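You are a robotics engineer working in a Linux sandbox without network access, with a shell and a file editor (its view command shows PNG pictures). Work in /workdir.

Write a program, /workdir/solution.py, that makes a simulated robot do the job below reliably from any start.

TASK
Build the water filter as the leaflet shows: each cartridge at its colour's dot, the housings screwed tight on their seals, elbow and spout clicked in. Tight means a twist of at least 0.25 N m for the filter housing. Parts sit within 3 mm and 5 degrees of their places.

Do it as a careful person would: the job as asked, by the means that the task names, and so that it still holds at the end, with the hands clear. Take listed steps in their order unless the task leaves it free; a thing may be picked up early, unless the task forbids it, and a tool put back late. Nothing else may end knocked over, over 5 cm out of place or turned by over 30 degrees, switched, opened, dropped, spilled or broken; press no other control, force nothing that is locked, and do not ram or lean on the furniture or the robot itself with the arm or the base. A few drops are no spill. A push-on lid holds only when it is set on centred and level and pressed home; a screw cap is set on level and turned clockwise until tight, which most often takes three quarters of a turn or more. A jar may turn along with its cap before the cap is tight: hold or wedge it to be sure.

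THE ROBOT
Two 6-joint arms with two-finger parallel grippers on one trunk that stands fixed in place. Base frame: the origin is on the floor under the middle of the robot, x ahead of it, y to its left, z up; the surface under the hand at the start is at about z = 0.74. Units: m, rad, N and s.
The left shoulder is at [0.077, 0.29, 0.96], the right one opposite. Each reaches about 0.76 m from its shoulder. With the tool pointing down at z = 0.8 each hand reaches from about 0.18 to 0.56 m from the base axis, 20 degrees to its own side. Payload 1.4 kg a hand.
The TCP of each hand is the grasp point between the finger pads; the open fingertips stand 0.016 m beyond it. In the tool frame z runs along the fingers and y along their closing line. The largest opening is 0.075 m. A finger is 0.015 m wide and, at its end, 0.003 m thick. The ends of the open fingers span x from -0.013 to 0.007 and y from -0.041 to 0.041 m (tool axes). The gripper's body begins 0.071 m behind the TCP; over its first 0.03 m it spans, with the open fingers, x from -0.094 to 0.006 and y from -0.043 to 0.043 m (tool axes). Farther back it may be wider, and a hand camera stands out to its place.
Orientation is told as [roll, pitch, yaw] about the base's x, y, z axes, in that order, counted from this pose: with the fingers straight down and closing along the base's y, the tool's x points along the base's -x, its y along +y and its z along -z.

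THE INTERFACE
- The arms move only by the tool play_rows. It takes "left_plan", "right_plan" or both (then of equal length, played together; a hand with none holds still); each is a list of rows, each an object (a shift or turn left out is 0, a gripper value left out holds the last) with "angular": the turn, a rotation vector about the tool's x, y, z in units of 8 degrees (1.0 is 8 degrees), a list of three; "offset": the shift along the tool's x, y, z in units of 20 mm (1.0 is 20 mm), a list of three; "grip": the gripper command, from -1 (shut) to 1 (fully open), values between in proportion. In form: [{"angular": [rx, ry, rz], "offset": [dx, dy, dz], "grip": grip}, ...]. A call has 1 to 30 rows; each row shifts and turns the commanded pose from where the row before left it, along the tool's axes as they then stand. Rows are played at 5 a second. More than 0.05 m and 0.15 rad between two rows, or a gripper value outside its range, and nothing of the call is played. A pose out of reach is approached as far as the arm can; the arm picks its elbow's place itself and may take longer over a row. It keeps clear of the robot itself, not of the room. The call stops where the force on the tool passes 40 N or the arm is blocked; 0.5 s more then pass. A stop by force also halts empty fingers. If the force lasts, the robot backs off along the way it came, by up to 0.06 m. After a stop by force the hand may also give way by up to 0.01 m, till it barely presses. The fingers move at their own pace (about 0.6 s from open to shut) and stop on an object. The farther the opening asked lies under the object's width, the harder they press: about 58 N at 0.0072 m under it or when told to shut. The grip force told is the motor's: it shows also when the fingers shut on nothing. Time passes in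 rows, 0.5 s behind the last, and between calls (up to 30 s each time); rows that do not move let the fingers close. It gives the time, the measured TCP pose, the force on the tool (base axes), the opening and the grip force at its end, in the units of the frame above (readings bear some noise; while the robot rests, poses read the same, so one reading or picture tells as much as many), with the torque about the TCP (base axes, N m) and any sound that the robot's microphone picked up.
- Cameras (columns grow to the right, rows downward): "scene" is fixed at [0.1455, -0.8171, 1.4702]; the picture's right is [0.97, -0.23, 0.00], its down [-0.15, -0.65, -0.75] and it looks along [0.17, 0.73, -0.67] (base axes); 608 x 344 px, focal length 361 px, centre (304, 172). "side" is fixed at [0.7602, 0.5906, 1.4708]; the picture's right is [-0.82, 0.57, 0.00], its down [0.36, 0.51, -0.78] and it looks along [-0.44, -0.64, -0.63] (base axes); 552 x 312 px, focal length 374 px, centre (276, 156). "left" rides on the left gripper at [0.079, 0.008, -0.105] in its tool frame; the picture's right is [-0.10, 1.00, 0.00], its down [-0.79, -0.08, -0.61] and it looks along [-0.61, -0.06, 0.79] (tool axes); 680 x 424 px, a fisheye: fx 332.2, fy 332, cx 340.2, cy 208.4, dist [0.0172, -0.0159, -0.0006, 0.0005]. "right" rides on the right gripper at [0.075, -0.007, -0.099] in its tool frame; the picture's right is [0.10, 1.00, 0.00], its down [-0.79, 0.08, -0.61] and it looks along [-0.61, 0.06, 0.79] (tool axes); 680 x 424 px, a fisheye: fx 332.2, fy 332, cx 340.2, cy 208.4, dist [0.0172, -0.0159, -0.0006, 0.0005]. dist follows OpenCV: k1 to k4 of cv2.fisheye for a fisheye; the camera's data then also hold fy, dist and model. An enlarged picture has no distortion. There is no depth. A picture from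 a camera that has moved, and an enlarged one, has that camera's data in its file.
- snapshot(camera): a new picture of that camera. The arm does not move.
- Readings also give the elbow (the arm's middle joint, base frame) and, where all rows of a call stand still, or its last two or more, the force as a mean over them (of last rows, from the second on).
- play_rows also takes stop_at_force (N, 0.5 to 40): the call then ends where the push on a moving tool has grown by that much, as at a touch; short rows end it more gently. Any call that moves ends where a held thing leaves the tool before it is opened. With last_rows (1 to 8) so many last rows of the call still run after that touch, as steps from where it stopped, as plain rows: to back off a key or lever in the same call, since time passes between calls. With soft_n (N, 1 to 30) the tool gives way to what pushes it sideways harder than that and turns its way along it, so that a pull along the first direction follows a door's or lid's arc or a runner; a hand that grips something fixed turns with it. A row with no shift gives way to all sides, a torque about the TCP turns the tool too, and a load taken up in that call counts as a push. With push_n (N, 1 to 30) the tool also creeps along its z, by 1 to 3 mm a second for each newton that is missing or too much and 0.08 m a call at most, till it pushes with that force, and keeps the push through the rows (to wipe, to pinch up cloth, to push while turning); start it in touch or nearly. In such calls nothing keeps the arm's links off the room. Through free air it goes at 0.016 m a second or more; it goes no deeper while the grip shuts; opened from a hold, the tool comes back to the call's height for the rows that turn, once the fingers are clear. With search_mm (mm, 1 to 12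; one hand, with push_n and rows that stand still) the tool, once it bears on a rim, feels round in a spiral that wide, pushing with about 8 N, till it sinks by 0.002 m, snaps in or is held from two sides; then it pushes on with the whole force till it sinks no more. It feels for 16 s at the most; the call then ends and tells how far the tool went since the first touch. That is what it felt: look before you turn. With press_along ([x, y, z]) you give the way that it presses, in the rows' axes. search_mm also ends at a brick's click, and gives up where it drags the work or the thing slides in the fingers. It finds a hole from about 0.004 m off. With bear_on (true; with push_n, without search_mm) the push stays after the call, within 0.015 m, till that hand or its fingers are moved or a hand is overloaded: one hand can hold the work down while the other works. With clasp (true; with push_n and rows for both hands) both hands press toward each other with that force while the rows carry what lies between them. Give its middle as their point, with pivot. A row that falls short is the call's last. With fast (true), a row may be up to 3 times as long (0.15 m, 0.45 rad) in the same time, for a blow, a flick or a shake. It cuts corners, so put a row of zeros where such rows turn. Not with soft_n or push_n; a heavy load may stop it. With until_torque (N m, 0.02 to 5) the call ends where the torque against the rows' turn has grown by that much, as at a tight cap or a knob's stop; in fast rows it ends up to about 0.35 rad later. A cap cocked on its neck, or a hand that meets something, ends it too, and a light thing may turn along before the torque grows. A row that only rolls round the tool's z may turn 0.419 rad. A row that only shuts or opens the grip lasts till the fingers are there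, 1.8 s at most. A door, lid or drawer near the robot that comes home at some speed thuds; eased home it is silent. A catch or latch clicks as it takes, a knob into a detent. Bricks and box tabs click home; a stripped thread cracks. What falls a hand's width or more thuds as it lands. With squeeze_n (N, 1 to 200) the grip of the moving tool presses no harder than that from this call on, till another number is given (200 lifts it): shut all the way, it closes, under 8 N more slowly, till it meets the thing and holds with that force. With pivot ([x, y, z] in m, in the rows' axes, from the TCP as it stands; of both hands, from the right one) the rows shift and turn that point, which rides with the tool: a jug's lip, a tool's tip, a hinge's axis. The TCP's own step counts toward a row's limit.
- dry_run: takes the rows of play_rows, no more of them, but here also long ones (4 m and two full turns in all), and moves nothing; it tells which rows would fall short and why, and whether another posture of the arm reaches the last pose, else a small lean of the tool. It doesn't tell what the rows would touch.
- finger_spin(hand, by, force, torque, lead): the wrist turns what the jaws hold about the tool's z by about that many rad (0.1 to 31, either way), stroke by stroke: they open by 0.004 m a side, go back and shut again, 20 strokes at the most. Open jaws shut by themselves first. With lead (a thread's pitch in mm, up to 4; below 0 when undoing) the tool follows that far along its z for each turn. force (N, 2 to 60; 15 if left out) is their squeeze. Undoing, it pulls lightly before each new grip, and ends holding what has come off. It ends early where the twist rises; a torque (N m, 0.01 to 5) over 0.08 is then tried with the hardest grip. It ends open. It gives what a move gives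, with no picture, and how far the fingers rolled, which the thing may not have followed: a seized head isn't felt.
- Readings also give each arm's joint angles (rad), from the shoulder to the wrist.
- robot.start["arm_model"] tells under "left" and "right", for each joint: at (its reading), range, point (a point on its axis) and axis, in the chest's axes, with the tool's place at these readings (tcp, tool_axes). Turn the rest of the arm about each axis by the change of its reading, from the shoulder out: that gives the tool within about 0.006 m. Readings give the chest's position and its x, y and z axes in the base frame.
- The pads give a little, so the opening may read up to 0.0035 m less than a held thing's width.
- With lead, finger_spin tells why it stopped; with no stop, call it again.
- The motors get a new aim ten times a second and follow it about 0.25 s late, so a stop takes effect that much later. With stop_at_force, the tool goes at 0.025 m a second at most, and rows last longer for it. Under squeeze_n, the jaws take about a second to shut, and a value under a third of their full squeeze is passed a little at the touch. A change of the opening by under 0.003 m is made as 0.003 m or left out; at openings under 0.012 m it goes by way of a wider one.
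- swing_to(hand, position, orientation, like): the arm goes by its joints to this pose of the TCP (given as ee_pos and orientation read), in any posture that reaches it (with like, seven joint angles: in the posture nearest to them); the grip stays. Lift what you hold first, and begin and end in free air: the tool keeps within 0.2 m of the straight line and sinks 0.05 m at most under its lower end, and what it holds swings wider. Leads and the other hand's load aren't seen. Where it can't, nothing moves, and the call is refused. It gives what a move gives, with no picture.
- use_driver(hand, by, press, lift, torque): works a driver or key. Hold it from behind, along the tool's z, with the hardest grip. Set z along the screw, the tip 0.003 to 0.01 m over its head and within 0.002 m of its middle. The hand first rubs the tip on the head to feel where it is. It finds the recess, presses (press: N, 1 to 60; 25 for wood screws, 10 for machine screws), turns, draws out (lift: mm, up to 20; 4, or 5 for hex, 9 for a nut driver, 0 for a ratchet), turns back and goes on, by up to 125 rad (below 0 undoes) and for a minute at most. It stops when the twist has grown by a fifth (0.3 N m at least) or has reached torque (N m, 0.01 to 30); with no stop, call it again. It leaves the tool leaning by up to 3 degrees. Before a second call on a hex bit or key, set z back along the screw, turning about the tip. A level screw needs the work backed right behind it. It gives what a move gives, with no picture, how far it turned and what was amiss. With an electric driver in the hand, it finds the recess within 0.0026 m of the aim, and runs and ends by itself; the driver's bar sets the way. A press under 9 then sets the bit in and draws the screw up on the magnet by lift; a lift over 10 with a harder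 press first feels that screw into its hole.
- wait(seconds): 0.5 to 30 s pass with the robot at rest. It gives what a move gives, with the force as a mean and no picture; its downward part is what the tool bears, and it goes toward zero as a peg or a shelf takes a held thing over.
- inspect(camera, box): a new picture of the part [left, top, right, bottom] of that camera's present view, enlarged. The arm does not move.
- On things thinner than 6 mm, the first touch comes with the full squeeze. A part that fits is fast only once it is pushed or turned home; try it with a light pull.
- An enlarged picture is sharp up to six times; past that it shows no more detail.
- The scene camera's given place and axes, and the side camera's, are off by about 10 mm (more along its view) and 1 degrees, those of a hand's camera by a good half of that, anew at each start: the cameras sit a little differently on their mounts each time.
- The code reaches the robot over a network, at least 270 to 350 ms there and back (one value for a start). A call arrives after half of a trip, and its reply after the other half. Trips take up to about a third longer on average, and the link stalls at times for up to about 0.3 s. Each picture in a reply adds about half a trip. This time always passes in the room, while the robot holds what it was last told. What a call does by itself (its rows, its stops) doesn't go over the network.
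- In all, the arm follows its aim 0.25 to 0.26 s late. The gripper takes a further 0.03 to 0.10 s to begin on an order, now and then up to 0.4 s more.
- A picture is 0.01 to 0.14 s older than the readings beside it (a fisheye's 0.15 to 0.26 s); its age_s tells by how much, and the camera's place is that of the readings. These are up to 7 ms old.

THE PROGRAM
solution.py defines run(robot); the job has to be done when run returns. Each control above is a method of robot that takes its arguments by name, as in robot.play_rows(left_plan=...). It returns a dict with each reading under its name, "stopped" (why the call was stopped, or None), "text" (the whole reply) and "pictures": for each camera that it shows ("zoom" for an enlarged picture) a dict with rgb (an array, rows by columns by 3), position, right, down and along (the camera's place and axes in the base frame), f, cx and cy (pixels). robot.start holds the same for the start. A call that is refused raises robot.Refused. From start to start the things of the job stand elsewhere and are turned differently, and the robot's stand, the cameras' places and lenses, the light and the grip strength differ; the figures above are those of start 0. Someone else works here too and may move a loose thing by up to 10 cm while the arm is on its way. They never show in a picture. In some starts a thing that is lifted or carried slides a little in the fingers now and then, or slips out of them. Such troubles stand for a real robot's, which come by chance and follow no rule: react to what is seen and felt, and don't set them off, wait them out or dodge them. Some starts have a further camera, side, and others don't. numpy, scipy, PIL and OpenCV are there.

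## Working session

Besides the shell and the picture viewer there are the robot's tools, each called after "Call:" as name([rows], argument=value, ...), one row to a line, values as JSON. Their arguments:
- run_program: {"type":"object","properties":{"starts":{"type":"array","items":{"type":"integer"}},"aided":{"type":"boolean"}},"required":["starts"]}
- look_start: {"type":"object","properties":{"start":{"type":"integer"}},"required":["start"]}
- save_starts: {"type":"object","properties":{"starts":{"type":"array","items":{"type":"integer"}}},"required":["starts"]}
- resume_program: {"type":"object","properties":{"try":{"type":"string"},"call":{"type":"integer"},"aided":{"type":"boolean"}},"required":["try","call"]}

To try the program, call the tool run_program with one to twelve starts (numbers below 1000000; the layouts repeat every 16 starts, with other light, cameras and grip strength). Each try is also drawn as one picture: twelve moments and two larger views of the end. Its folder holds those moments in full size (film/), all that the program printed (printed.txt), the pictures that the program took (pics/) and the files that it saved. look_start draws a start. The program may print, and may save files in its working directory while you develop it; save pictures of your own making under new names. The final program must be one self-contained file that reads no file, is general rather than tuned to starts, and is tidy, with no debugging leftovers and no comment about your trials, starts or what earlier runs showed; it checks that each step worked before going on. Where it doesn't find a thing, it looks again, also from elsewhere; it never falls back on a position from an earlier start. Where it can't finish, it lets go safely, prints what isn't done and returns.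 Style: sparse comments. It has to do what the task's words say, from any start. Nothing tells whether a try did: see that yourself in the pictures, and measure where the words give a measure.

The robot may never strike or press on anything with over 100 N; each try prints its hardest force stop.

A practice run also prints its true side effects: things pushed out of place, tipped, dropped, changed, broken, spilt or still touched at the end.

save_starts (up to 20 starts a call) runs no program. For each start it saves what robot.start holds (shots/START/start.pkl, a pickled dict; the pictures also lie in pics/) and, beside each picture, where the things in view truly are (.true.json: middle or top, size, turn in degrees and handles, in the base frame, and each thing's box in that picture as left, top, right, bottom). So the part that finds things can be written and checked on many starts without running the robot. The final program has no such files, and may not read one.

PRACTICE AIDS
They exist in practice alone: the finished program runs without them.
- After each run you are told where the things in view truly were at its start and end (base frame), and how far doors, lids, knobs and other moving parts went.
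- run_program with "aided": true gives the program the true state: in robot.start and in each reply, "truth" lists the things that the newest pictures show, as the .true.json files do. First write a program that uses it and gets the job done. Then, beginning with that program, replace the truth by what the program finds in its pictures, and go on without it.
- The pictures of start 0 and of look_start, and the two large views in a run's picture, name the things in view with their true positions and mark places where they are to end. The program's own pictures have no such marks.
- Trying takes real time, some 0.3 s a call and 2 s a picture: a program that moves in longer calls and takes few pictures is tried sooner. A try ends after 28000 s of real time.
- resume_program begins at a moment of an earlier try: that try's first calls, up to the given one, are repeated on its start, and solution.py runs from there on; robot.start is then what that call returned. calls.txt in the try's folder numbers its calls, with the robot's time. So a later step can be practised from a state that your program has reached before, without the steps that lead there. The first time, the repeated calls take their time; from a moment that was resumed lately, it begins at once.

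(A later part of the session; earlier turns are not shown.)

```bash
cd /workdir && cat src/l_job.py src/dev1.py exp5.py exp8.py; cat tmp/lib.py tmp/ed.py
```

```text
# ---------------------------------------------------------------- the job

THREAD_START, THREAD_TURN, TWIST = 0.0395, 4 * np.pi, 0.65
TIP_CORNERS = np.stack(grid([0.006, -0.005], [-0.002, 0.002], [0.0154]), 1)


def leaning_tools():
    """Orientations of a hand that points about downward."""
    azimuth, lean, roll = (np.radians(a) for a in grid(range(0, 360, 30), range(5, 56, 10), range(0, 360, 15)))
    return pose(rot(lean[:, None] * turned(EX, EZ, azimuth))) @ spin(roll) @ pose(DOWN)


class Job(Hands):
    """Builds the filter. Seats are poses in the base's frame."""

    def fit_seal(self, seal, place):
        """Loops the ring's far side over the boss, draws it up to the wall and drops it."""
        seat = shift(place + EZ * PLATE[2])
        arm, over = self.bring(seal, raised(seat, 0.025))
        self.line_up(arm, over @ seal.lean, 0.014)
        at = apply(self.base.T, place + EZ * 0.042)

        def tool(out, height):
            """The held side this far from the boss's axis, and this high."""
            return self.base.T @ over @ shift([out, 0, height - over[2, 3]] - seal.HELD) @ seal.lean @ arm.grasp

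        self.line(arm, tool(0.0245, 0.063))
        self.settle(arm, tool(0.0245, 0.0585), -EZ, 0.0008)
        for step in ((0.0245, 0.0515), (0.0275, 0.0505)):
            self.line(arm, tool(*step), 0.003, free=False)
            note('lasso', (apply(inv(self.base.T @ over) @ arm.T @ inv(arm.grasp), seal.HELD) + EZ * over[2, 3]) * 1e3)
        self.grip(arm, arm.width + 0.006)
        arm.held, seal.mounted, seal.T = None, True, self.base.T @ seat
        self.line(arm, raised(arm.T, 0.035), 0.008)
        for _ in range(5):
            top = self.seal_top(arm, seal, seat)
            if top[2] < seat[2, 3] + seal.HIGH + 0.002:
                return
            arm = self.press_seal(seal, seat, top, arm)
        raise Trouble('a seal does not lie flat')

    def seal_top(self, arm, seal, seat):
        """The highest point of a ring on its boss."""
        at = apply(self.base.T @ seat, EZ * 0.008)
        views = self.both_look(arm, [at], seal.OUTER, [seal, self.base], 0.06)
        self.adopt(self.sight_base(views, at))
        cocked = [raised(seat, 0.008) @ spin(0.22, turned(EX, EZ, a)) for a in np.arange(5) * 0.4 * np.pi]
        share, T = self.on_base(seal, views, self.base.T @ np.array([seat, *cocked]), [0.0007, 0.0007, 0.003, 0.08, 0.08, 1e-6])
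        if share < 0.4:
            raise Lost(seal)
        ring = apply(inv(self.base.T) @ T, ball_ring(seal.HIGH, seal.HELD[0], 0, 72)[:, :3])
        return ring[ring[:, 2].argmax()]

    def press_seal(self, seal, seat, top, first):
        """Draws the high side of a cocked ring off the boss with a fingertip, and pushes it down till it is level."""
        radial = (top - seat[:3, 3]) * [1, 1, 0]
        spot = lambda out, height: apply(self.base.T, seat[:3, 3] * [1, 1, 0] + out * unit(radial) + height * EZ)
        turns = leaning_tools()
        corners = TIP_CORNERS[apply(turns, TIP_CORNERS)[..., 2].argmin(1)]
        tools = shift(spot(0.0265, 0.039)) @ turns @ shift(-corners)
        options = []
        for arm in self.arms:
            q = arm.chain.ik(np.array([tools, raised(tools, 0.04)]))
            margin = arm.chain.margin(q).min(0)
            room = self.space(arm, [seal, self.base], alone=True, width=0.0).clearance(q[0])
            rub = self.space(arm, [seal], alone=True, width=0.0).clearance(q[0])
            cost = 0.6 * np.exp(-np.maximum(margin, 0) / 0.12) - 300 * np.minimum(rub, 0.001) + 0.5 * joint_length(q[1] - arm.q)
            cost = np.where((margin > 0.06) & (room > 0.005), cost + 0.2 * (arm is not first), np.inf)
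            options.append((cost.min(), arm, cost.argmin()))
        cost, arm, k = min(options, key=lambda option: option[0])
        note('press', arm.name, cost, norm(radial), top, turns[k][:3, 2])
        if not np.isfinite(cost):
            raise Trouble('no way was found to press the seal down')
        goal = lambda out, height: shift(spot(out, height)) @ turns[k] @ shift(-corners[k])
        out = min(norm(radial), 0.0265)
        self.grip(arm, 0.0, 10)
        self.go(arm, arm.chain.ik(goal(out, 0.08)))
        self.line(arm, goal(out, 0.066))
        self.adopt(self.sight_base([self.look(arm, spot(out, 0.04), 0.07)], spot(out, 0.04)))
        self.settle(arm, goal(out, max(top[2], 0.046) + 0.005), -EZ, 0.0008, corners[k])
        stroke = [(out, top[2]), (out, top[2] - 0.003), (0.0265, min(top[2] - 0.006, 0.046)), (0.0265, 0.04)]
        self.follow(arm, arm.chain.ik(np.array([goal(out, max(height, 0.0375)) for out, height in stroke])), False)
        note('pressed', (apply(arm.T, corners[k]) - spot(0.0265, 0.04)) * 1e3, apply(self.base.T, radial) - self.base.T[:3, 3])
        shot(self, spot(0.0265, 0.04), True)
        self.line(arm, raised(arm.T, 0.04))
        return arm

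    def fit_cartridge(self, cartridge, place):
        arm, seat = self.bring(cartridge, shift(place + EZ * BOSS_TOP))
        self.line_up(arm, seat, 0.022)
        tool, end = self.base.T @ seat @ arm.grasp, inv(arm.grasp)[:3, 3]
        self.settle(arm, raised(tool, 0.018), -EZ, 0.001, end)
        note('left', self.sink(arm, tool, end, 3))
        self.let_go(arm, opening(cartridge, arm.span))
        cartridge.mounted, cartridge.T = True, self.base.T @ seat

    def fit_housing(self, housing, place):
        arm, seat = self.bring(housing, shift(place + EZ * THREAD_START))
        self.line_up(arm, seat, housing.rise, 0.016)
        tool, end = self.base.T @ seat @ arm.grasp, inv(arm.grasp)[:3, 3]
        self.settle(arm, raised(tool, 0.011), -EZ, 0.001, end)
        note('left', self.sink(arm, tool, end, 5))
        self.let_go(arm, OPEN)
        housing.mounted, housing.T = True, self.base.T @ seat

    def screw(self, housing):
        """Turns a housing clockwise, stroke by stroke, till it is tight."""
        arm, hold, turns, easiest = self.best_stroke(housing)
        note('stroke', arm.name, hold[:3, 2], np.degrees(turns[[0, -1]]), np.degrees(easiest))
        self.park(self.other(arm))
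        self.grip(arm, OPEN)
        seat = housing.T
        self.go(arm, arm.chain.ik(backed(shift(seat[:3, 3]) @ spin(turns[0]) @ hold)))
        self.take_aim(arm, housing)
        axis, housing.T = shift(np.r_[apply(housing.T, 0.05 * EZ)[:2], seat[2, 3]]), seat
        self.line(arm, axis @ spin(turns[0]) @ hold)
        turn, total, stiff = turns[0], 0.0, False
        for _ in range(40):
            self.grip(arm, 0, 45)
            if abs(arm.width - 2 * housing.RADIUS) > 0.004:
                self.let_go(arm, OPEN)
                raise Lost(housing)
            if stiff and self.tighten(arm, axis) or total > 8 * np.pi:
                break
            turned_by, stiff = self.stroke(arm, axis, turn - turns[-1], THREAD_TURN - total)
            total += turned_by
            note('turned', np.degrees(total), stiff, arm.moment)
            self.grip(arm, OPEN)
            reached, turn = turn - turned_by, easiest if stiff else turns[0]
            back = np.linspace(reached, turn, int(abs(turn - reached) / 0.12) + 2)
            self.follow(arm, arm.chain.ik(axis @ spin(back) @ hold))
        self.let_go(arm, OPEN)

    def stroke(self, arm, axis, most, slack):
        """Turns the hand clockwise about an axis, slowly once the slack is used up; gives how far, and if it got stiff."""
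        grasp, done = inv(axis) @ arm.T, 0.0
        while done < most - 0.05:
            steps = np.arange(1, 8) * (0.1 if done < slack - 0.9 else 0.04)
            steps = done + steps * min(1, (most - done) / steps[-1])
            try:
                self.bear(arm, axis @ spin(-steps) @ grasp, inv(grasp)[:3, 3], 4, until_torque=0.4)
                stiff = self.twisting(arm, axis)[0] > 0.45
            except Stopped:
                stiff = True
            done -= rotvec(arm.T @ inv(axis @ spin(-done) @ grasp))[2]
            if stiff or done < steps[0] - 0.02:
                return done, True
        return done, False

    def twisting(self, arm, axis):
        """The clockwise torque that the joints give beyond their friction, and their rates in that turn."""
        rate = (arm.chain.ik(axis @ spin(-0.01) @ inv(axis) @ arm.T) - arm.q) / 0.01
        return rate @ (STIFFNESS * (arm.aim - arm.reading) - arm.torque) - np.abs(rate) @ FRICTION, rate

    def tighten(self, arm, axis):
        """Twists with a set torque; tells whether the housing stood up to it."""
        for _ in range(4):
            rate = self.twisting(arm, axis)[1]
            lead = rate * TWIST / (rate ** 2 @ STIFFNESS)
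            self.follow(arm, arm.q + lead * np.array([[0.5], [1], [1], [1]]), False)
            note('tighten', self.twisting(arm, axis)[0], arm.moment + np.cross(arm.T[:3, 3] - axis[:3, 3], arm.force))
            if self.twisting(arm, axis)[0] > 0.7 * TWIST:
                return True
        return False

    def plug_in(self, part, seat):
        arm, seat = self.bring(part, seat)
        self.grip(arm, 0)
        self.line_up(arm, seat, 0.026)
        tool, end = self.base.T @ seat @ arm.grasp, inv(arm.grasp)[:3, 3]
        self.settle(arm, raised(tool, 0.022), -EZ, 0.0008, end)
        note('left', self.sink(arm, tool, end, 2.5))
        for _ in range(3):
            done = self.snap(arm, self.base.T @ seat)
            self.let_go(arm, opening(part, arm.span))
            part.mounted, part.T = True, self.base.T @ seat
            note(true_of(self, part.name), true_of(self, 'base'))
            self.check_plug(arm, part, seat)
            if done:
                return
            arm, grasp, width = self.best_push(part)
            self.grip(arm, opening(part, width))
            self.go(arm, arm.chain.ik(backed(part.T @ grasp)))
            self.take_aim(arm, part)
            self.seize(arm, part, grasp, width)
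            self.grip(arm, 0)
        raise Trouble(f'the {part.name} did not snap in')

    def check_plug(self, arm, part, seat):
        at = apply(self.base.T @ seat, part.middle * 0.7)
        views = self.both_look(arm, [apply(self.base.T @ seat, EZ * 0.018), apply(part.T, part.middle)], 0.012, [part], part.reach + 0.035)
        self.adopt(self.sight_base(views, at))
        share, part.T = self.on_base(part, views, [self.base.T @ seat], [0.0003, 0.0003, 0.002, 0.02, 0.02, 0.1])

    def snap(self, arm, seat):
        """Pushes a held stem down its hole ever harder, and then rocks it, till it is heard to snap in."""
        stem, self.heard = apply(inv(arm.grasp), EZ * 0.01), ''
        most = min(arm.strength(arm.q, seat[:3, 3]), 30)
        note('strength', most)
        for force in [*np.arange(5, most, 1.5), most, most, most]:
            place = shift(apply(arm.T, stem) - seat[:3, 3] - 0.011 * EZ) @ seat
            rocks = [spin(0.035 * side, axis) for side in (1, -1) for axis in (EX, EY)] * int(force == most)
            self.bear(arm, place @ np.array([np.eye(4), *rocks, np.eye(4)]) @ arm.grasp, stem, force)
            note('snap', round(force, 1), twist(inv(seat) @ arm.T @ inv(arm.grasp)) * 1e3, arm.force)
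            if 'snap' in self.heard:
                return True
        return False
import pickle, time, base64, zlib, traceback
np.set_printoptions(precision=4, suppress=True, linewidth=200)
LOG=[]; NOTE=open('note.txt','w') if 'NOFILE' not in globals() else None; NCALL=[0]
def note(*a):
    print(f'[{NCALL[0]}]',*a,file=NOTE,flush=True)
def packview(v):
    d={k:x for k,x in v.__dict__.items() if k not in ('soft','blocked','cache','arm')}
    d['arm']=v.arm.name; d['rgb']=cv2.imencode('.png',v.rgb)[1]
    return d
def drawfit(fit,name):
    out={}
    for view,place,rows,uv,n in fit.outlines():
        im=out.setdefault(id(view),view.rgb[:,:,::-1].copy())
        if len(rows):
            d,g=best_edges(*edge_peaks(view,uv,n,rows,2*view.zoom**.5),0,2*view.zoom**.5)
            for p,dd,gg in zip(uv,d,g):
                cv2.circle(im,tuple(int(round(a*4)) for a in p),5,(0,255,0) if abs(dd)<1.2 and gg>0.25 else (0,0,255),-1,cv2.LINE_AA,2)
    ims=list(out.values()); h=max(i.shape[0] for i in ims)
    cv2.imwrite(f'f{NCALL[0]:03d}_{name}.jpg',np.hstack([cv2.copyMakeBorder(i,0,h-i.shape[0],0,0,0) for i in ims]))
class Spy:
    def __init__(s,robot): s.r=robot; s.start=robot.start; s.Refused=robot.Refused; s.job=None; s.truth=None
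    def __getattr__(s,name):
        def f(**k):
            NCALL[0]+=1
            r=getattr(s.r,name)(**k)
            if r.get('truth'): s.truth=r['truth']
            LOG.append(dict(n=NCALL[0],wall=time.time(),cpu=time.process_time(),name=name,k={a:(len(b) if a.endswith('plan') else b) for a,b in k.items()},r={a:b for a,b in r.items() if a not in('pictures',)}))
            if r.get('stopped'): note('STOPPED',r['stopped'])
            for line in r.get('text','').splitlines():
                if any(w in line.lower() for w in ('click','sound','thud','heard','crack','microphone')): note('SOUND',line,[a for a in r if 'left' not in a and 'right' not in a])
            return r
        return f
def plain(o,job,top=False):
    if not top:
        if any(o is a for a in job.arms): return ('@arm',o.name)
        if any(o is t for t in job.things): return ('@thing',[o is t for t in job.things].index(True))
    if isinstance(o,(list,tuple)): return ('@seq',type(o).__name__,[plain(x,job) for x in o])
    if isinstance(o,dict): return ('@dict',[(plain(k,job),plain(v,job)) for k,v in o.items()])
    if type(o).__name__ in globals() and hasattr(o,'__dict__'):
        d={k:v for k,v in o.__dict__.items() if k not in('robot','fit','cache','soft','blocked','rgb','views') and not callable(v)}
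        return ('@obj',type(o).__name__,{k:plain(v,job) for k,v in d.items()})
    return o
def revive(o,job):
    if isinstance(o,tuple):
        if o[0]=='@arm': return job.arms[HANDS.index(o[1])]
        if o[0]=='@thing': return job.things[o[1]]
        if o[0]=='@seq': return (list if o[1]=='list' else tuple)(revive(x,job) for x in o[2])
        if o[0]=='@dict': return {revive(k,job):revive(v,job) for k,v in o[1]}
        if o[0]=='@obj':
            x=globals()[o[1]].__new__(globals()[o[1]]); x.__dict__.update({k:revive(v,job) for k,v in o[2].items()})
            if o[1]=='View': x.blocked=np.full((x.h,x.w),9.,np.float32)
            return x
    return o
def save(job):
    S=dict(n=NCALL[0],job=plain(job,job,True),arms=[plain(a,job,True) for a in job.arms],things=[plain(t,job,True) for t in job.things])
    open(f'ck{NCALL[0]:04d}.pkl','wb').write(zlib.compress(pickle.dumps(S))); note('CHECKPOINT')
def load(cls,robot,data):
    S=pickle.loads(zlib.decompress(data)); job=cls.__new__(cls); NCALL[0]=S['n']
    job.arms=[Arm.__new__(Arm) for _ in HANDS]; job.things=[globals()[t[1]].__new__(globals()[t[1]]) for t in S['things']]
    for x,o in zip(job.arms+job.things,S['arms']+S['things']): x.__dict__.update({k:revive(v,job) for k,v in o[2].items()})
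    for a in job.arms: a.__dict__.setdefault('trim',np.zeros(6))
    for t in job.things: t.__dict__.setdefault('mounted',False)
    job.__dict__.update({k:revive(v,job) for k,v in S['job'][2].items() if k not in('arms','things')}); job.robot=robot
    return job
def begin(cls,robot):
    robot=Spy(robot)
    job=load(cls,robot,base64.b64decode(STATE)) if 'STATE' in globals() else cls(robot)
    play=job.play
    def played(arm,aims,*a,**k):
        try: return play(arm,aims,*a,**k)
        finally: LOG[-1].update(arm=arm.name,aim=np.array(aims)[-1],reading=arm.reading.copy(),T=arm.T,J=arm.motors.jacobian(arm.reading,arm.motors.fk(arm.reading)[:3,3]))
    job.play=played
    return job
def true_of(job,name,cam='scene'):
    """true things by name, in the true base's frame (mm), with yaw"""
    r=job.call('snapshot',camera=cam); th=r.get('truth') or []
    b=[t for t in th if 'base' in t['name']]
    if b: job.trueB=pose(rot(EZ*np.radians(b[0]['yaw'])),b[0]['centre'][:2]+[.74])
    return [(t['name'][:14],(apply(inv(job.trueB),t['centre'])*1000).round(1).tolist(),t.get('yaw'),t.get('size')) for t in th if name in t['name']]
def finish():
    pickle.dump(LOG,open('log.pkl','wb'))
SHOTS=[]
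def shot(c,at,flush=False,size=.045):
    ims=[c.look(a,at,size).rgb[:,:,::-1] for a in c.arms]; SHOTS.append(cv2.resize(np.vstack(ims),(300,600),interpolation=cv2.INTER_AREA))
    if flush: cv2.imwrite(f's{NCALL[0]:03d}.jpg',np.hstack(SHOTS)); SHOTS.clear()
def run(robot):
    c=begin(Job,robot)
    try:
        for k in range(3):
            c.fit_seal(c.seals[k],SEATS[k]); note([x[1] for x in true_of(c,'seal')])
        save(c)
        for k in range(3):
            c.fit_cartridge(next(p for p in c.cartridges if p.shade==c.dots[k]),SEATS[k]); note([x[1] for x in true_of(c,'cartr')])
        save(c)
    except Exception: note(traceback.format_exc()); print('EXC'); save(c)
    finish()
def run(robot):
    c=begin(Job,robot)
    try:
        c.survey()
        for k in range(3):
            g=Housing('ghost'); g.T=c.base.T@shift(SEATS[k]+EZ*.034); g.mounted=True; c.things.append(g)
        save(c)
    except Exception: note(traceback.format_exc()); print('EXC'); finish(); return
    for p,S in ((c.elbow,shift(PORTS['elbow']+EZ*.03)@spin(np.pi)),(c.spout,shift(PORTS['spout']+EZ*.03))):
        try:
            c.plug_in(p,S); note(true_of(c,p.name),true_of(c,'base')); save(c)
        except Exception:
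            note(traceback.format_exc()); print('EXC'); save(c); break
    finish()
import pickle,glob,json,time,sys
exec(''.join(open('/workdir/src/'+f).read() for f in sorted(__import__('os').listdir('/workdir/src')) if f[1]=='_'))
np.set_printoptions(precision=4,suppress=True,linewidth=200)
def draw(fit,sc=1.0,ims=None):
    out=[]
    for k,(view,place,rows,uv,n) in enumerate(fit.outlines()):
        im=cv2.resize(view.rgb[:,:,::-1].copy(),None,fx=sc,fy=sc,interpolation=cv2.INTER_CUBIC) if ims is None else ims[k]
        if len(rows):
          d,g=best_edges(*edge_peaks(view,uv,n,rows,2*view.zoom**.5),0,2*view.zoom**.5)
          for p,dd,gg in zip(uv,d,g):
            cv2.circle(im,tuple(int(round(((a+.5)*sc-.5)*4)) for a in p),5,(0,255,0) if abs(dd)<1.2 and gg>0.25 else (0,0,255),-1,cv2.LINE_AA,2)
        out.append(im)
    return out
def mont(ims,cols=2,name='tmp/m.png',sc=1):
    h=max(i.shape[0] for i in ims); w=max(i.shape[1] for i in ims)
    ims=[cv2.copyMakeBorder(i,0,h-i.shape[0],0,w-i.shape[1],0) for i in ims]
    while len(ims)%cols: ims.append(ims[0]*0)
    m=np.vstack([np.hstack(ims[i:i+cols]) for i in range(0,len(ims),cols)])
    cv2.imwrite(name,cv2.resize(m,None,fx=sc,fy=sc,interpolation=cv2.INTER_AREA))
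def toolT(d,h): return pose(Rotation.from_euler('xyz',d[h+'_orientation']).as_matrix()@DOWN,d[h+'_ee_pos'])

def oldviews(run,arms):
    out=[]
    for l in pickle.load(open(run+'/log.pkl','rb'))['log']:
        if l['cam'] not in HANDS: continue
        a=arms[HANDS.index(l['cam'])]; a.read(l['read']); v=View(l['pic']); v.arm,v.reading,v.width,v.tag,v.truth=a,a.reading.copy(),a.width,l['tag'],l['truth']; out.append(v)
    return out
def unpack(d,arms):
    v=View.__new__(View); v.__dict__.update(d); v.rgb=cv2.imdecode(d['rgb'],1); v.arm=arms[HANDS.index(d['arm'])]
    v.soft=cv2.GaussianBlur(v.rgb.astype(np.float32),(0,0),.7); v.blocked=np.full((v.h,v.w),9.,np.float32); v.cache={}; v.sense=getattr(v,'sense',np.zeros(6))
    block_gripper(v,inv(v.arm.mount),v.width); return v
def survey(run):
    D=pickle.load(open(run+'/survey.pkl','rb')); arms=[Arm(h,D['start']) for h in HANDS]
    th={}
    for ts in D['truth']:
        for t in ts or []: th[t['name'],tuple(t['centre'])]=t
    return arms,[unpack(d,arms) for d in D['views']],list(th.values()),D

def calibrated(run):
    import os
    arms,V,th,D=survey(run); f=run+'/cal2.pkl'
    if not os.path.exists(f):
        for a in arms: fit_mount(a,[v for v in V if v.arm is a][:6])
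        for v in V: v.T=camera_pose(v)
        c=Cell.__new__(Cell); c.arms=arms; S={}; B=c.learn(V,S,D['B']); B=c.learn(V,S,B)
        pickle.dump(([(a.offset,a.flex,a.mount,a.chain.__dict__,a.fingers) for a in arms],B),open(f,'wb'))
    C,B=pickle.load(open(f,'rb'))
    for a,c in zip(arms,C):
        a.offset,a.flex,a.mount,_,a.fingers=c; a.chain=Chain.__new__(Chain); a.chain.__dict__.update(c[3])
    for v in V: v.T=camera_pose(v); v.blocked[:]=9; block_gripper(v,inv(v.arm.mount),v.width)
    b=[t for t in th if 'base' in t['name']][0]; G=B@inv(pose(rot(EZ*np.radians(b['yaw'])),b['centre'][:2]+[.74]))
    for t in th: t['p']=apply(G,t['centre']); t['a']=np.radians(t['yaw'])+np.arctan2(G[1,0],G[0,0])
    return arms,V,th,B

def offline(run,cls=None):
    """a planner with things placed from the survey pictures (cached)"""
    import os
    arms,V,th,B=calibrated(run); D=pickle.load(open(run+'/survey.pkl','rb'))
    class R: start=D['start']
    c=(cls or Planner)(R); c.left,c.right=c.arms=arms; c.base.T=B; f=run+'/things.pkl'
    for a in arms: a.reading=c.parked(a); a.width=OPEN
    if not os.path.exists(f):
        c.close_looks=lambda *a:V; c.scan=lambda *a:[]
        try: c.search(V)
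        except Trouble as e: print(e)
        dots = apply(B, SEATS * [1, 0, 0] + [0, DOT_Y, PLATE[2]])
        print(run,colour_names([colour_at(V, d + ball_ring(0, 0.004, 0, 5)[:, :3]) for d in dots]),end=' ')
        sh=colour_names([colour_at(V, apply(k.T, ball_ring(0.085, 0.0135, 0, 8)[:, :3])) for k in c.cartridges])
        for k,s in zip(c.cartridges,sh): k.name=s+' '+k.name
        for t in c.things[1:]:
            if t.T is not None:
                m=apply(t.T,t.middle if t is not c.leaflet else [.0965,0,0]); print(round(1000*min(norm((m-u['p'])[:2]) for u in th if t.name.split()[0] in u['name'])),end=' ')
        print(flush=True)
        pickle.dump([(t.name,t.T) for t in c.things],open(f,'wb'))
    for t,(n,T) in zip(c.things,pickle.load(open(f,'rb'))): t.name,t.T=n,T
    c.unseen=[]
    return c
RUNS=sorted(glob.glob('runs/009_start*'))+sorted(glob.glob('runs/010_start*'))
def zooms(f):
    D=pickle.load(open(f,'rb')); A=[type('A',(),dict(mount=D['mount'][h],name=h)) for h in HANDS]
    return [unpack(d,A) for d in D['views']],D
NOFILE=1
exec(open('/workdir/src/dev1.py').read())
def note(*a): print(*a)
def ck(f,cls=None): return load(cls or globals().get('Job',Hands),None,open(f,'rb').read())
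def sub(f,a,b):
    f='/workdir/src/'+f; s=open(f).read(); assert s.count(a)==1,(f,a,s.count(a)); open(f,'w').write(s.replace(a,b))
def cut(f,a,b,new):
    """replace from a up to (not including) b; b None: to the end"""
    f='/workdir/src/'+f; s=open(f).read(); assert s.count(a)==1,(f,a,s.count(a)); i=s.index(a); j=len(s) if b is None else s.index(b,i+1); open(f,'w').write(s[:i]+new+s[j:])
```

```bash
cd /workdir && cat src/b_cam.py src/c_edge.py src/d_shapes.py
```

```text
# ---------------------------------------------------------------- pictures

class View:
    """A picture with its lens; T is the camera's pose as read."""

    def __init__(self, pic):
        self.rgb = np.asarray(pic['rgb'])
        self.h, self.w = self.rgb.shape[:2]
        self.f = np.array([pic['f'], pic.get('fy', pic['f'])], float)
        self.c = np.array([pic['cx'], pic['cy']], float) - 0.5
        self.k = np.array(pic['dist'], float) if pic.get('model') == 'fisheye' else None
        R = np.array([pic['right'], pic['down'], pic['along']], float).T
        self.T = pose(Rotation.from_matrix(R).as_matrix(), pic['position'])
        self.zoom = max(1.0, self.f[0] / 332) if self.k is None else 1.0
        self.soft = cv2.GaussianBlur(self.rgb.astype(np.float32), (0, 0), 0.7)
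        self.blocked = np.full((self.h, self.w), 9.0, np.float32)
        self.cache = {}

    def slopes(self, blur):
        if blur not in self.cache:
            img = cv2.GaussianBlur(self.soft, (0, 0), blur)
            gx, gy = (cv2.Sobel(img, cv2.CV_32F, a, 1 - a, scale=blur / 4) for a in (1, 0))
            self.cache[blur] = gx, gy, img.mean(2)
        return self.cache[blur]

    def edges(self):
        """The strength of sharp edges round each pixel, as a tensor of their directions."""
        if 'edges' not in self.cache:
            gx, gy = (cv2.Sobel(self.soft, cv2.CV_32F, a, 1 - a, scale=0.25) for a in (1, 0))
            tensor = np.dstack([(gx * gx).mean(2), (gx * gy).mean(2), (gy * gy).mean(2)])
            size = tensor[..., 0] + tensor[..., 2] + 1e-6
            sharp = np.sqrt(size) - cv2.erode(np.sqrt(size), np.ones((5, 5), np.uint8))
            worth = ramp(sharp / (0.7 + self.grain() + 0.01 * self.soft.mean(2)), 0.6, 2.5)
            self.cache['edges'] = cv2.GaussianBlur(tensor * (worth / size)[..., None], (0, 0), 1.5)
        return self.cache['edges']

    def grain(self):
        if 'grain' not in self.cache:
            step = self.soft[::5, 2:] - self.soft[::5, :-2]
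            self.cache['grain'] = float(np.sqrt(np.median((step * step).mean(-1))))
        return self.cache['grain']

    def clear(self, uv, depth):
        """Whether points lie in the picture and nothing known stands before them."""
        u, v = np.round(uv[..., 0]).astype(int), np.round(uv[..., 1]).astype(int)
        ok = (u > 2) & (v > 2) & (u < self.w - 3) & (v < self.h - 3)
        if self.k is not None:
            ok &= np.linalg.norm(uv - self.c, axis=-1) < 1.06 * self.f[0]
        return ok & (depth < self.blocked[np.clip(v, 0, self.h - 1), np.clip(u, 0, self.w - 1)])

    def bend(self, th):
        t = th * th
        return th * (1 + t * (self.k[0] + t * (self.k[1] + t * (self.k[2] + t * self.k[3]))))

    def pixel(self, p):
        """Pixels of points in the camera's frame."""
        if self.k is None:
            return self.c + self.f * p[..., :2] / np.maximum(p[..., 2:], 1e-4)
        r = np.hypot(p[..., 0], p[..., 1]) + 1e-12
        th = np.arctan2(r, p[..., 2])
        d = np.where(th < 1.4, self.bend(np.minimum(th, 1.4)), 3.0)
        return self.c + self.f * p[..., :2] * (d / r)[..., None]

    def ray(self, uv):
        m = (np.asarray(uv, float) - self.c) / self.f
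        if self.k is None:
            return unit(np.concatenate([m, np.ones_like(m[..., :1])], -1))
        d = np.linalg.norm(m, axis=-1, keepdims=True) + 1e-12
        th = d.copy()
        for _ in range(6):
            th = th + (d - self.bend(th))
        return np.concatenate([m / d * np.sin(th), np.cos(th)], -1)

    def project(self, p):
        return self.pixel(apply(inv(self.T), p))

    def on_plane(self, uv, z):
        d = self.ray(uv) @ self.T[:3, :3].T
        return self.T[:3, 3] + d * (z - self.T[2, 3]) / np.minimum(d[..., 2:], -1e-3)


# ---------------------------------------------------------------- outlines

ANY = np.zeros(3)
LIGHT = np.ones(3) / 3
DARK = -LIGHT
RED = np.array([0.8, -1.3, 0.5])
GREEN = np.array([-0.6, 1.0, -0.4])
BLUE = np.array([-0.7, -0.3, 1.0])
WOOD = np.array([-0.4, 1.4, -1.0])


class Outline:
    """Edge points of a shape: place, tangent, outward way, and the tint of the inner side.

    Faint edges (of chrome or clear plastic) are known by being the outermost sharp ones.
    """

    def __init__(self, eye):
        self.eye, self.parts, self.solids, self.faint = np.asarray(eye, float), [], [], False

    def add(self, p, tangent, out, tint, keep=True):
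        p = np.atleast_2d(p)
        cols = [np.broadcast_to(a, p.shape) for a in (p, tangent, out, tint)]
        keep = np.broadcast_to(keep, len(p))[:, None]
        self.parts.append(np.hstack(cols + [keep, np.full((len(p), 1), self.faint)]))

    def circle(self, c, r, tint, n=24, axis=EZ, side=None, hole=False):
        """side: 'near' or 'far' keeps the half that does or doesn't face the eye."""
        u = unit(np.cross(axis, EY if abs(axis[1]) < 0.9 else EX))
        a = (np.arange(n)[:, None] + 0.5) * 2 * np.pi / n
        out = np.cos(a) * u + np.sin(a) * np.cross(axis, u)
        p = np.asarray(c) + r * out
        facing = np.sum(unit(self.eye - p) * out, 1)
        keep = {None: True, 'near': facing > 0, 'far': facing <= 0}[side]
        tangent = np.cross(axis, out)
        self.add(p, tangent, -out if hole else out, tint, keep)
        return p, out, facing

    def flanks(self, a, b, r, tint, n=6):
        a, b = np.asarray(a, float), np.asarray(b, float)
        axis = unit(b - a)
        e = self.eye - a
        e = e - axis * (axis @ e)
        c = min(r / (norm(e) + 1e-9), 1.0)
        t = (np.arange(n)[:, None] + 0.5) / n
        for s in (1, -1):
            out = c * unit(e) + s * np.sqrt(1 - c * c) * np.cross(axis, unit(e))
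            self.add(a + t * (b - a) + r * out, axis, out, tint, c < 1)

    def rim(self, c, r, axis, tint, n=24, inner=None):
        """The end of a cylinder, axis outward: its outline, and with inner the edge before its face."""
        axis = np.asarray(axis, float)
        seen = (self.eye - c) @ axis > 0
        p, out, facing = self.circle(c, r, tint, n, axis, 'far' if seen else 'near')
        if not seen:
            self.parts[-1][:, 6:9] = unit(out + axis)
        if inner is not None:
            self.add(p, np.cross(axis, out), out, inner, seen & (facing > 0))

    def lathe(self, foot, profile, tint, n, creases=()):
        """A convex upright body from its rings (radius, height), upward; creases: rings that show before its faces."""
        rings = np.vstack([profile, [0, profile[-1][1]]])
        faces = np.vstack([[0, -1], np.diff(rings, axis=0)[:, ::-1] * [1, -1]])
        for k, (r, z) in enumerate(profile):
            p, out, _ = self.circle(foot + EZ * z, r, tint, n)
            below, above = (unit(a * out + b * EZ) for a, b in faces[k:k + 2])
            sees_below, sees_above = dot(below, self.eye - p) > 0, dot(above, self.eye - p) > 0
            self.parts[-1][:, 6:9], self.parts[-1][:, 12] = unit(below + above), sees_below != sees_above
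            if k in creases:
                self.add(p, np.cross(EZ, out), out, ANY, sees_below & sees_above)

    def solid(self, a, b, r):
        self.solids.append((np.asarray(a, float), np.asarray(b, float), r))

    def table(self):
        rows = np.vstack(self.parts)
        for a, b, r in self.solids:
            rows[hidden(rows[:, :3], self.eye, a, b, r), 12] = 0
        return rows


def hidden(p, eye, a, b, r):
    """Whether the cylinder from a to b lies between the points and the eye."""
    length = norm(b - a)
    axis = (b - a) / length
    o, d = p - a, eye - p
    oz, dz = o @ axis, d @ axis
    o, d = o - oz[:, None] * axis, d - dz[:, None] * axis
    A, B, C = (d * d).sum(1) + 1e-12, (o * d).sum(1), (o * o).sum(1) - r * r
    root = np.sqrt(np.maximum(B * B - A * C, 0))
    dz = np.where(abs(dz) < 1e-9, 1e-9, dz)
    z0, z1 = -oz / dz, (length - oz) / dz
    lo = np.maximum(np.maximum((-B - root) / A, np.minimum(z0, z1)), 0)
    hi = np.minimum(np.minimum((-B + root) / A, np.maximum(z0, z1)), 1)
    return hi - lo > 0.004


def sample(img, uv):
    uv = np.asarray(uv, np.float32)
    flat = uv.reshape(-1, 2)
    pad = -len(flat) % 1024
    grid = np.vstack([flat, np.zeros((pad, 2), np.float32)]).reshape(-1, 1024, 2)
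    got = cv2.remap(img, grid[..., 0], grid[..., 1], cv2.INTER_LINEAR, borderMode=cv2.BORDER_REPLICATE)
    return got.reshape(-1, *img.shape[2:])[:len(flat)].reshape(uv.shape[:-1] + img.shape[2:])


def place_outline(view, X, rows):
    """Pixels and outward normals of an outline whose shape stands at X in the camera's frame."""
    p = apply(X, rows[:, :3])
    uv = view.pixel(p)
    t = unit(view.pixel(p + 1e-4 * rows[:, 3:6] @ X[:3, :3].T) - uv)
    n = np.stack([t[:, 1], -t[:, 0]], 1)
    out = view.pixel(p + 1e-4 * rows[:, 6:9] @ X[:3, :3].T) - uv
    n *= np.where((n * out).sum(1) < 0, -1, 1)[:, None]
    ok = (rows[:, 12] > 0) & (p[:, 2] > 0.02) & view.clear(uv, np.linalg.norm(p, axis=1))
    return uv, n, ok


def contrast(step, level, tint):
    """Strength of a colour step (inner minus outer), in the sense that the tint asks for."""
    plain = np.abs(tint).sum(-1) == 0
    return np.where(plain, np.sqrt((step * step).mean(-1)), (step * tint).sum(-1)) / (level + 25)


def edge_peaks(view, uv, n, rows, reach):
    """Edges along each point's normal, in half pixels: their exact shifts, and their worth from 0 to 1."""
    half = int(2 * reach) + 15
    s = np.arange(-half, half + 1) / 2
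    t = np.stack([-n[:, 1], n[:, 0]], 1)
    line = uv[:, None] + s[None, :, None] * n[:, None]
    along = (-1.5, 0, 1.5) if view.zoom < 2 else (-3, -1.5, 0, 1.5, 3)
    prof = sum(sample(view.soft, line + k * t[:, None]) for k in along) / len(along)
    step, s = prof[:, :-4] - prof[:, 4:], s[2:-2]
    level = (prof[:, :-4] + prof[:, 4:]).mean(-1) / 2
    g = contrast(step, level, rows[:, None, 9:12])
    raw, worth = g * (level + 25), 0.8 * ramp(g, 0.015, 0.07) + 0.2 * ramp(g, 0.07, 0.25)
    faint = rows[:, 13] > 0
    if faint.any():
        sharp = raw[faint] - minimum_filter1d(raw[faint], 15, axis=1)
        beyond = np.roll(maximum_filter1d(sharp, 9, axis=1), -9, axis=1)
        noise = 0.5 + 0.6 * view.grain()
        worth[faint] = ramp(sharp / noise, 0.8, 2.5) * (1 - 0.7 * ramp(beyond / (noise + 0.15 * sharp), 1, 2))
    a, b, c = raw[:, 11:-13], raw[:, 12:-12], raw[:, 13:-11]
    fine = np.clip(0.5 * (a - c) / np.minimum(a - 2 * b + c, -1e-6), -0.5, 0.5)
    return s[12:-12] + 0.5 * fine, worth[:, 12:-12] * (b >= a) * (b >= c)


def best_edges(shifts, worth, expected, reach):
    i = (worth * np.exp(-0.7 * ((shifts - expected) / reach) ** 2)).argmax(1)
    return shifts[np.arange(len(i)), i], worth[np.arange(len(i)), i]


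def best_motion(worth, J, reach, rng):
    """The parameter step, in prior deviations, under which most points come to lie on edges."""
    _, size, ways = np.linalg.svd(J / np.sqrt(len(J)), full_matrices=False)
    ways, size = ways[size > 0.15], size[size > 0.15]
    moves, index = (2 * J @ ways.T).astype(np.float32), np.arange(len(J))
    width = worth.shape[1]
    mean, root = np.zeros(len(ways)), np.diag(np.minimum(1, 0.5 * reach / size))
    for blur in np.geomspace(max(reach / 6, 1), 0.7, 6):
        near = np.exp(-0.5 * (np.arange(-int(5 * blur), int(5 * blur) + 1) / (2 * blur)) ** 2)
        padded = np.pad(worth, ((0, 0), (len(near) // 2,) * 2)).astype(np.float32)
        table = np.max([padded[:, k:k + width] * w for k, w in enumerate(near)], 0)
        table[:, [0, -1]] = 0
        u = mean + rng.normal(size=(700, len(ways))) @ root.T
        at = np.clip(u.astype(np.float32) @ moves.T + width / 2, 0, width - 1).astype(int)
        best = u[np.argsort(0.004 * dot(u, u) - table[index, at].mean(1))[:25]]
        mean = best[:12].mean(0)
        root = np.linalg.cholesky(np.atleast_2d(np.cov(best.T)) + np.diag(np.minimum(0.4 * blur / size, 0.3) ** 2))
    return best[:3].mean(0) @ ways


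def edge_scores(view, uv, n, tint, blur):
    """How well each outline point lies on an edge, from 0 to 1."""
    gx, gy, level = view.slopes(blur)
    step = -(sample(gx, uv) * n[..., :1] + sample(gy, uv) * n[..., 1:])
    return np.clip(contrast(step, sample(level, uv), tint), -0.05, 0.15) / 0.15


class Fit:
    """Parameters x that lay outlines on pictures.

    terms: (view, outline for an eye, the shape's pose in the camera's frame for x);
    spread: the prior deviation of each parameter from zero.
    """

    def __init__(self, terms, spread, x=None):
        self.terms, self.spread = terms, np.asarray(spread, float)
        self.x = np.zeros(len(self.spread)) if x is None else np.array(x, float)
        self.info = np.zeros((len(self.x),) * 2)
        self.share, self.count = 0.0, 0

    def outlines(self):
        for view, shape, place in self.terms:
            X = place(self.x)
            rows = shape(inv(X)[:3, 3])
            uv, n, ok = place_outline(view, X, rows)
            yield view, place, rows[ok], uv[ok], n[ok]

    def misses(self, view, place, p, uv, n):
        """How far points lie beyond their marks, and how that changes with the parameters."""
        h = np.minimum(self.spread, 0.01) * 0.01
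        X = np.array([place(self.x + d) for d in np.vstack([0 * h, np.diag(h)])])
        r = dot(view.pixel(apply(X, p)) - uv, n)
        return r[0], (r[1:] - r[0]).T / h

    def solve(self, marks, scale, move=True):
        r, J = (np.concatenate(each) for each in zip(*(self.misses(*mark[:-1]) for mark in marks)))
        weight = np.concatenate([mark[-1] for mark in marks])
        dx = np.zeros_like(self.x)
        for s in scale * np.array([2.0, 1.5, 1.0, 1.0, 1.0, 1.0] * move):
            w = weight / (1 + ((r + J @ dx) / s) ** 2) ** 2 / 1.5 ** 2
            self.info = J.T @ (J * w[:, None])
            dx = -np.linalg.solve(self.info + np.diag(self.spread ** -2), J.T @ (w * r) + self.x / self.spread ** 2)
        self.x = self.x + dx
        return r + J @ dx, weight

    def coarse(self, reach, blur=2.0, together=False):
        """Shifts the outline over each picture to where it lies on the most edges."""
        s = np.arange(-reach, reach + 1e-6, blur)
        shifts = np.stack(grid(s, s), 1)
        seen = [item for item in self.outlines() if len(item[2]) >= 8]
        scores = [edge_scores(view, uv + view.zoom * shifts[:, None], n, rows[:, 9:12], blur * view.zoom).mean(1)
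                  * (1 - 0.2 * dot(shifts, shifts) / reach ** 2) for view, _, rows, uv, n in seen]
        if together:
            scores = [np.mean(scores, 0)] * len(seen)
        if seen:
            self.solve([(view, place, rows[:, :3], uv + view.zoom * shifts[score.argmax()], n, np.ones(len(rows)))
                        for (view, place, rows, uv, n), score in zip(seen, scores)], 3.0)
        return self

    def search(self, reach):
        """Tries many poses in each picture, up to about this many pixels off."""
        marks, rng = [], np.random.default_rng(0)
        for view, place, rows, uv, n in self.outlines():
            if len(rows) >= 8:
                shifts, worth = edge_peaks(view, uv, n, rows, reach * view.zoom)
                J = self.misses(view, place, rows[:, :3], uv, n)[1] * self.spread
                expected = J @ best_motion(worth, J, reach * view.zoom, rng)
                d, weight = best_edges(shifts, worth, expected[:, None], 1.5)
                marks.append((view, place, rows[:, :3], uv + d[:, None] * n, n, weight * (np.abs(d - expected) < 3)))
        if marks:
            self.solve(marks, 0.5 * reach)
            self.solve(marks, 2.0)
        return self

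    def marks(self, reach):
        for view, place, rows, uv, n in self.outlines():
            if len(rows) >= 4:
                far = reach * view.zoom ** 0.5
                d, weight = best_edges(*edge_peaks(view, uv, n, rows, far), 0, far)
                yield view, place, rows[:, :3], uv + d[:, None] * n, n, weight

    def refine(self, reaches=(6, 4, 3, 2, 2)):
        """Draws the outlines onto the nearest edges; a last reach of 0 only counts the points that lie on one."""
        self.share, self.count = 0.0, 0
        for reach in reaches:
            marks = list(self.marks(reach or 2))
            if not marks:
                return self
            r, weight = self.solve(marks, max(0.3 * reach, 0.7), reach > 0)
        self.count = len(r)
        self.share = float(np.mean(np.minimum(2 * weight, 1) * (np.abs(r) < 1.2)))
        return self

    @property
    def worth(self):
        return self.share * self.count ** 0.25


# ---------------------------------------------------------------- the parts

PLATE = np.array([0.175, 0.055, 0.03])
SEATS = np.array([[-0.092, 0.008, 0], [0, 0.008, 0], [0.092, 0.008, 0]])
PORTS = {'elbow': np.array([-0.152, 0.008, 0]), 'spout': np.array([0.152, 0.008, 0])}
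BOSS_R, BOSS_TOP, PEG_R, PEG_TOP = 0.024, 0.046, 0.0068, 0.06
PORT_R, PORT_TOP, DOT_Y = 0.0109, 0.048, -0.038

# Finger: depth z, thickness, and how far it flares away from the camera.
FINGER = np.array([[0.0154, 0.0022, -0.005], [0.011, 0.0033, -0.0087], [0.003, 0.0047, -0.0173],
                   [-0.005, 0.0061, -0.024], [-0.013, 0.0077, -0.0302], [-0.027, 0.0136, -0.0412],
                   [-0.042, 0.0199, -0.06], [-0.056, 0.026, -0.097], [-0.071, 0.027, -0.097]])
FINGER_FRONT = 0.006


def finger_outline(eye, width):
    o = Outline(eye)
    z = np.linspace(0.0135, -0.04, 30)
    at = lambda z, col: np.interp(-z, -FINGER[:, 0], FINGER[:, col])
    for s in (1, -1):
        front = np.stack([0 * z + FINGER_FRONT, s * (width / 2 + at(z, 1)), z], 1)
        far = np.stack([at(z, 2), s * (width / 2 + 0.035 * (0.016 - z)), z], 1)[:24]
        o.add(front, unit(np.gradient(front, axis=0)), s * EY, DARK)
        o.add(far, unit(np.gradient(far, axis=0)), -s * EY, DARK)
        o.add([[0.005, s * (width / 2 + t), FINGER[0, 0]] for t in np.linspace(0.0006, 0.0016, 4)], EY, EZ, DARK)
    return o.table()


def block(view, X, corners, grow=3):
    """Notes that the hull of these points hides what lies behind it."""
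    p = apply(X, corners)
    if p[:, 2].min() < 0.005:
        return
    mask = np.zeros((view.h, view.w), np.uint8)
    hull = cv2.convexHull(np.clip(view.pixel(p), -3000, 3000).astype(np.int32))
    cv2.fillConvexPoly(mask, hull, 1)
    cv2.polylines(mask, [hull], True, 1, int(2 * grow * view.zoom) + 1)
    depth = np.linalg.norm(p, axis=1).mean() - 0.012
    view.blocked = np.where(mask > 0, np.minimum(view.blocked, depth), view.blocked)


def block_gripper(view, X, width):
    for s in (1, -1):
        for pair in zip(FINGER[:-1], FINGER[1:]):
            block(view, X, [[x, s * (width / 2 + y), z] for z, t, far in pair
                            for x in (FINGER_FRONT, far) for y in (0, t)])
    for y in np.arange(-0.06, 0.06, 0.02):
        block(view, X, [[x, y + d, z] for x in (0.008, -0.09) for d in (0, 0.02) for z in (-0.056, -0.095)])


def block_balls(view, places, radii):
    corners = np.stack(grid(*[[-0.6, 0.6]] * 3), 1)
    for place, r in zip(places, radii):
        block(view, inv(view.T), place + r * np.vstack([corners, np.eye(3), -np.eye(3)]))


def plate_edges(o):
    half, bevel = PLATE * [1, 1, 0.5], 0.005
    middle = EZ * half[2]
    for a, n in ((0, 40), (1, 14)):
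        b, axis = 1 - a, np.eye(3)[a]
        for sb in (1, -1):
            for sz in (1, -1):
                p = np.zeros((n, 3))
                p[:, a] = np.linspace(-1, 1, n) * (half[a] - 0.012)
                p[:, b], p[:, 2] = sb * (half[b] - bevel), sz * (half[2] - bevel)
                e = (o.eye - middle - p[0]) * (1 - axis)
                k = min(bevel / norm(e), 1.0)
                outs = [k * unit(e) + s * np.sqrt(1 - k * k) * np.cross(axis, unit(e)) for s in (1, -1)]
                out = max(outs, key=lambda v: min(v[b] * sb, v[2] * sz))
                o.add(p + middle + bevel * out, axis, out, LIGHT, min(out[b] * sb, out[2] * sz) >= 0)


def base_outline(eye):
    o, top = Outline(eye), PLATE[2]
    plate_edges(o)
    for seat in SEATS:
        o.circle([seat[0], DOT_Y, top], 0.0089, DARK, 16)
        o.lathe(seat, [(BOSS_R, top), (BOSS_R, 0.0428), (0.0224, BOSS_TOP)], DARK, 36, [2])
        o.flanks(seat + EZ * top, seat + EZ * 0.043, BOSS_R - 0.0002, DARK, 3)
        o.solid(seat + EZ * top, seat + EZ * 0.045, 0.0215)
        o.lathe(seat, [(PEG_R, BOSS_TOP), (PEG_R, 0.058), (0.0051, PEG_TOP)], ANY, 10)
        o.flanks(seat + EZ * BOSS_TOP, seat + EZ * 0.058, PEG_R, ANY, 3)
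        o.solid(seat + EZ * top, seat + EZ * 0.059, 0.0058)
    for name, tint in (('elbow', BLUE), ('spout', ANY)):
        port = PORTS[name]
        o.lathe(port, [(PORT_R, top), (PORT_R, PORT_TOP)], tint, 24)
        o.flanks(port + EZ * top, port + EZ * PORT_TOP, PORT_R, tint, 5)
        o.circle(port + EZ * PORT_TOP, 0.0066, ANY, 10)
        o.solid(port + EZ * top, port + EZ * (PORT_TOP - 0.001), PORT_R - 0.0007)
    return o.table()
```

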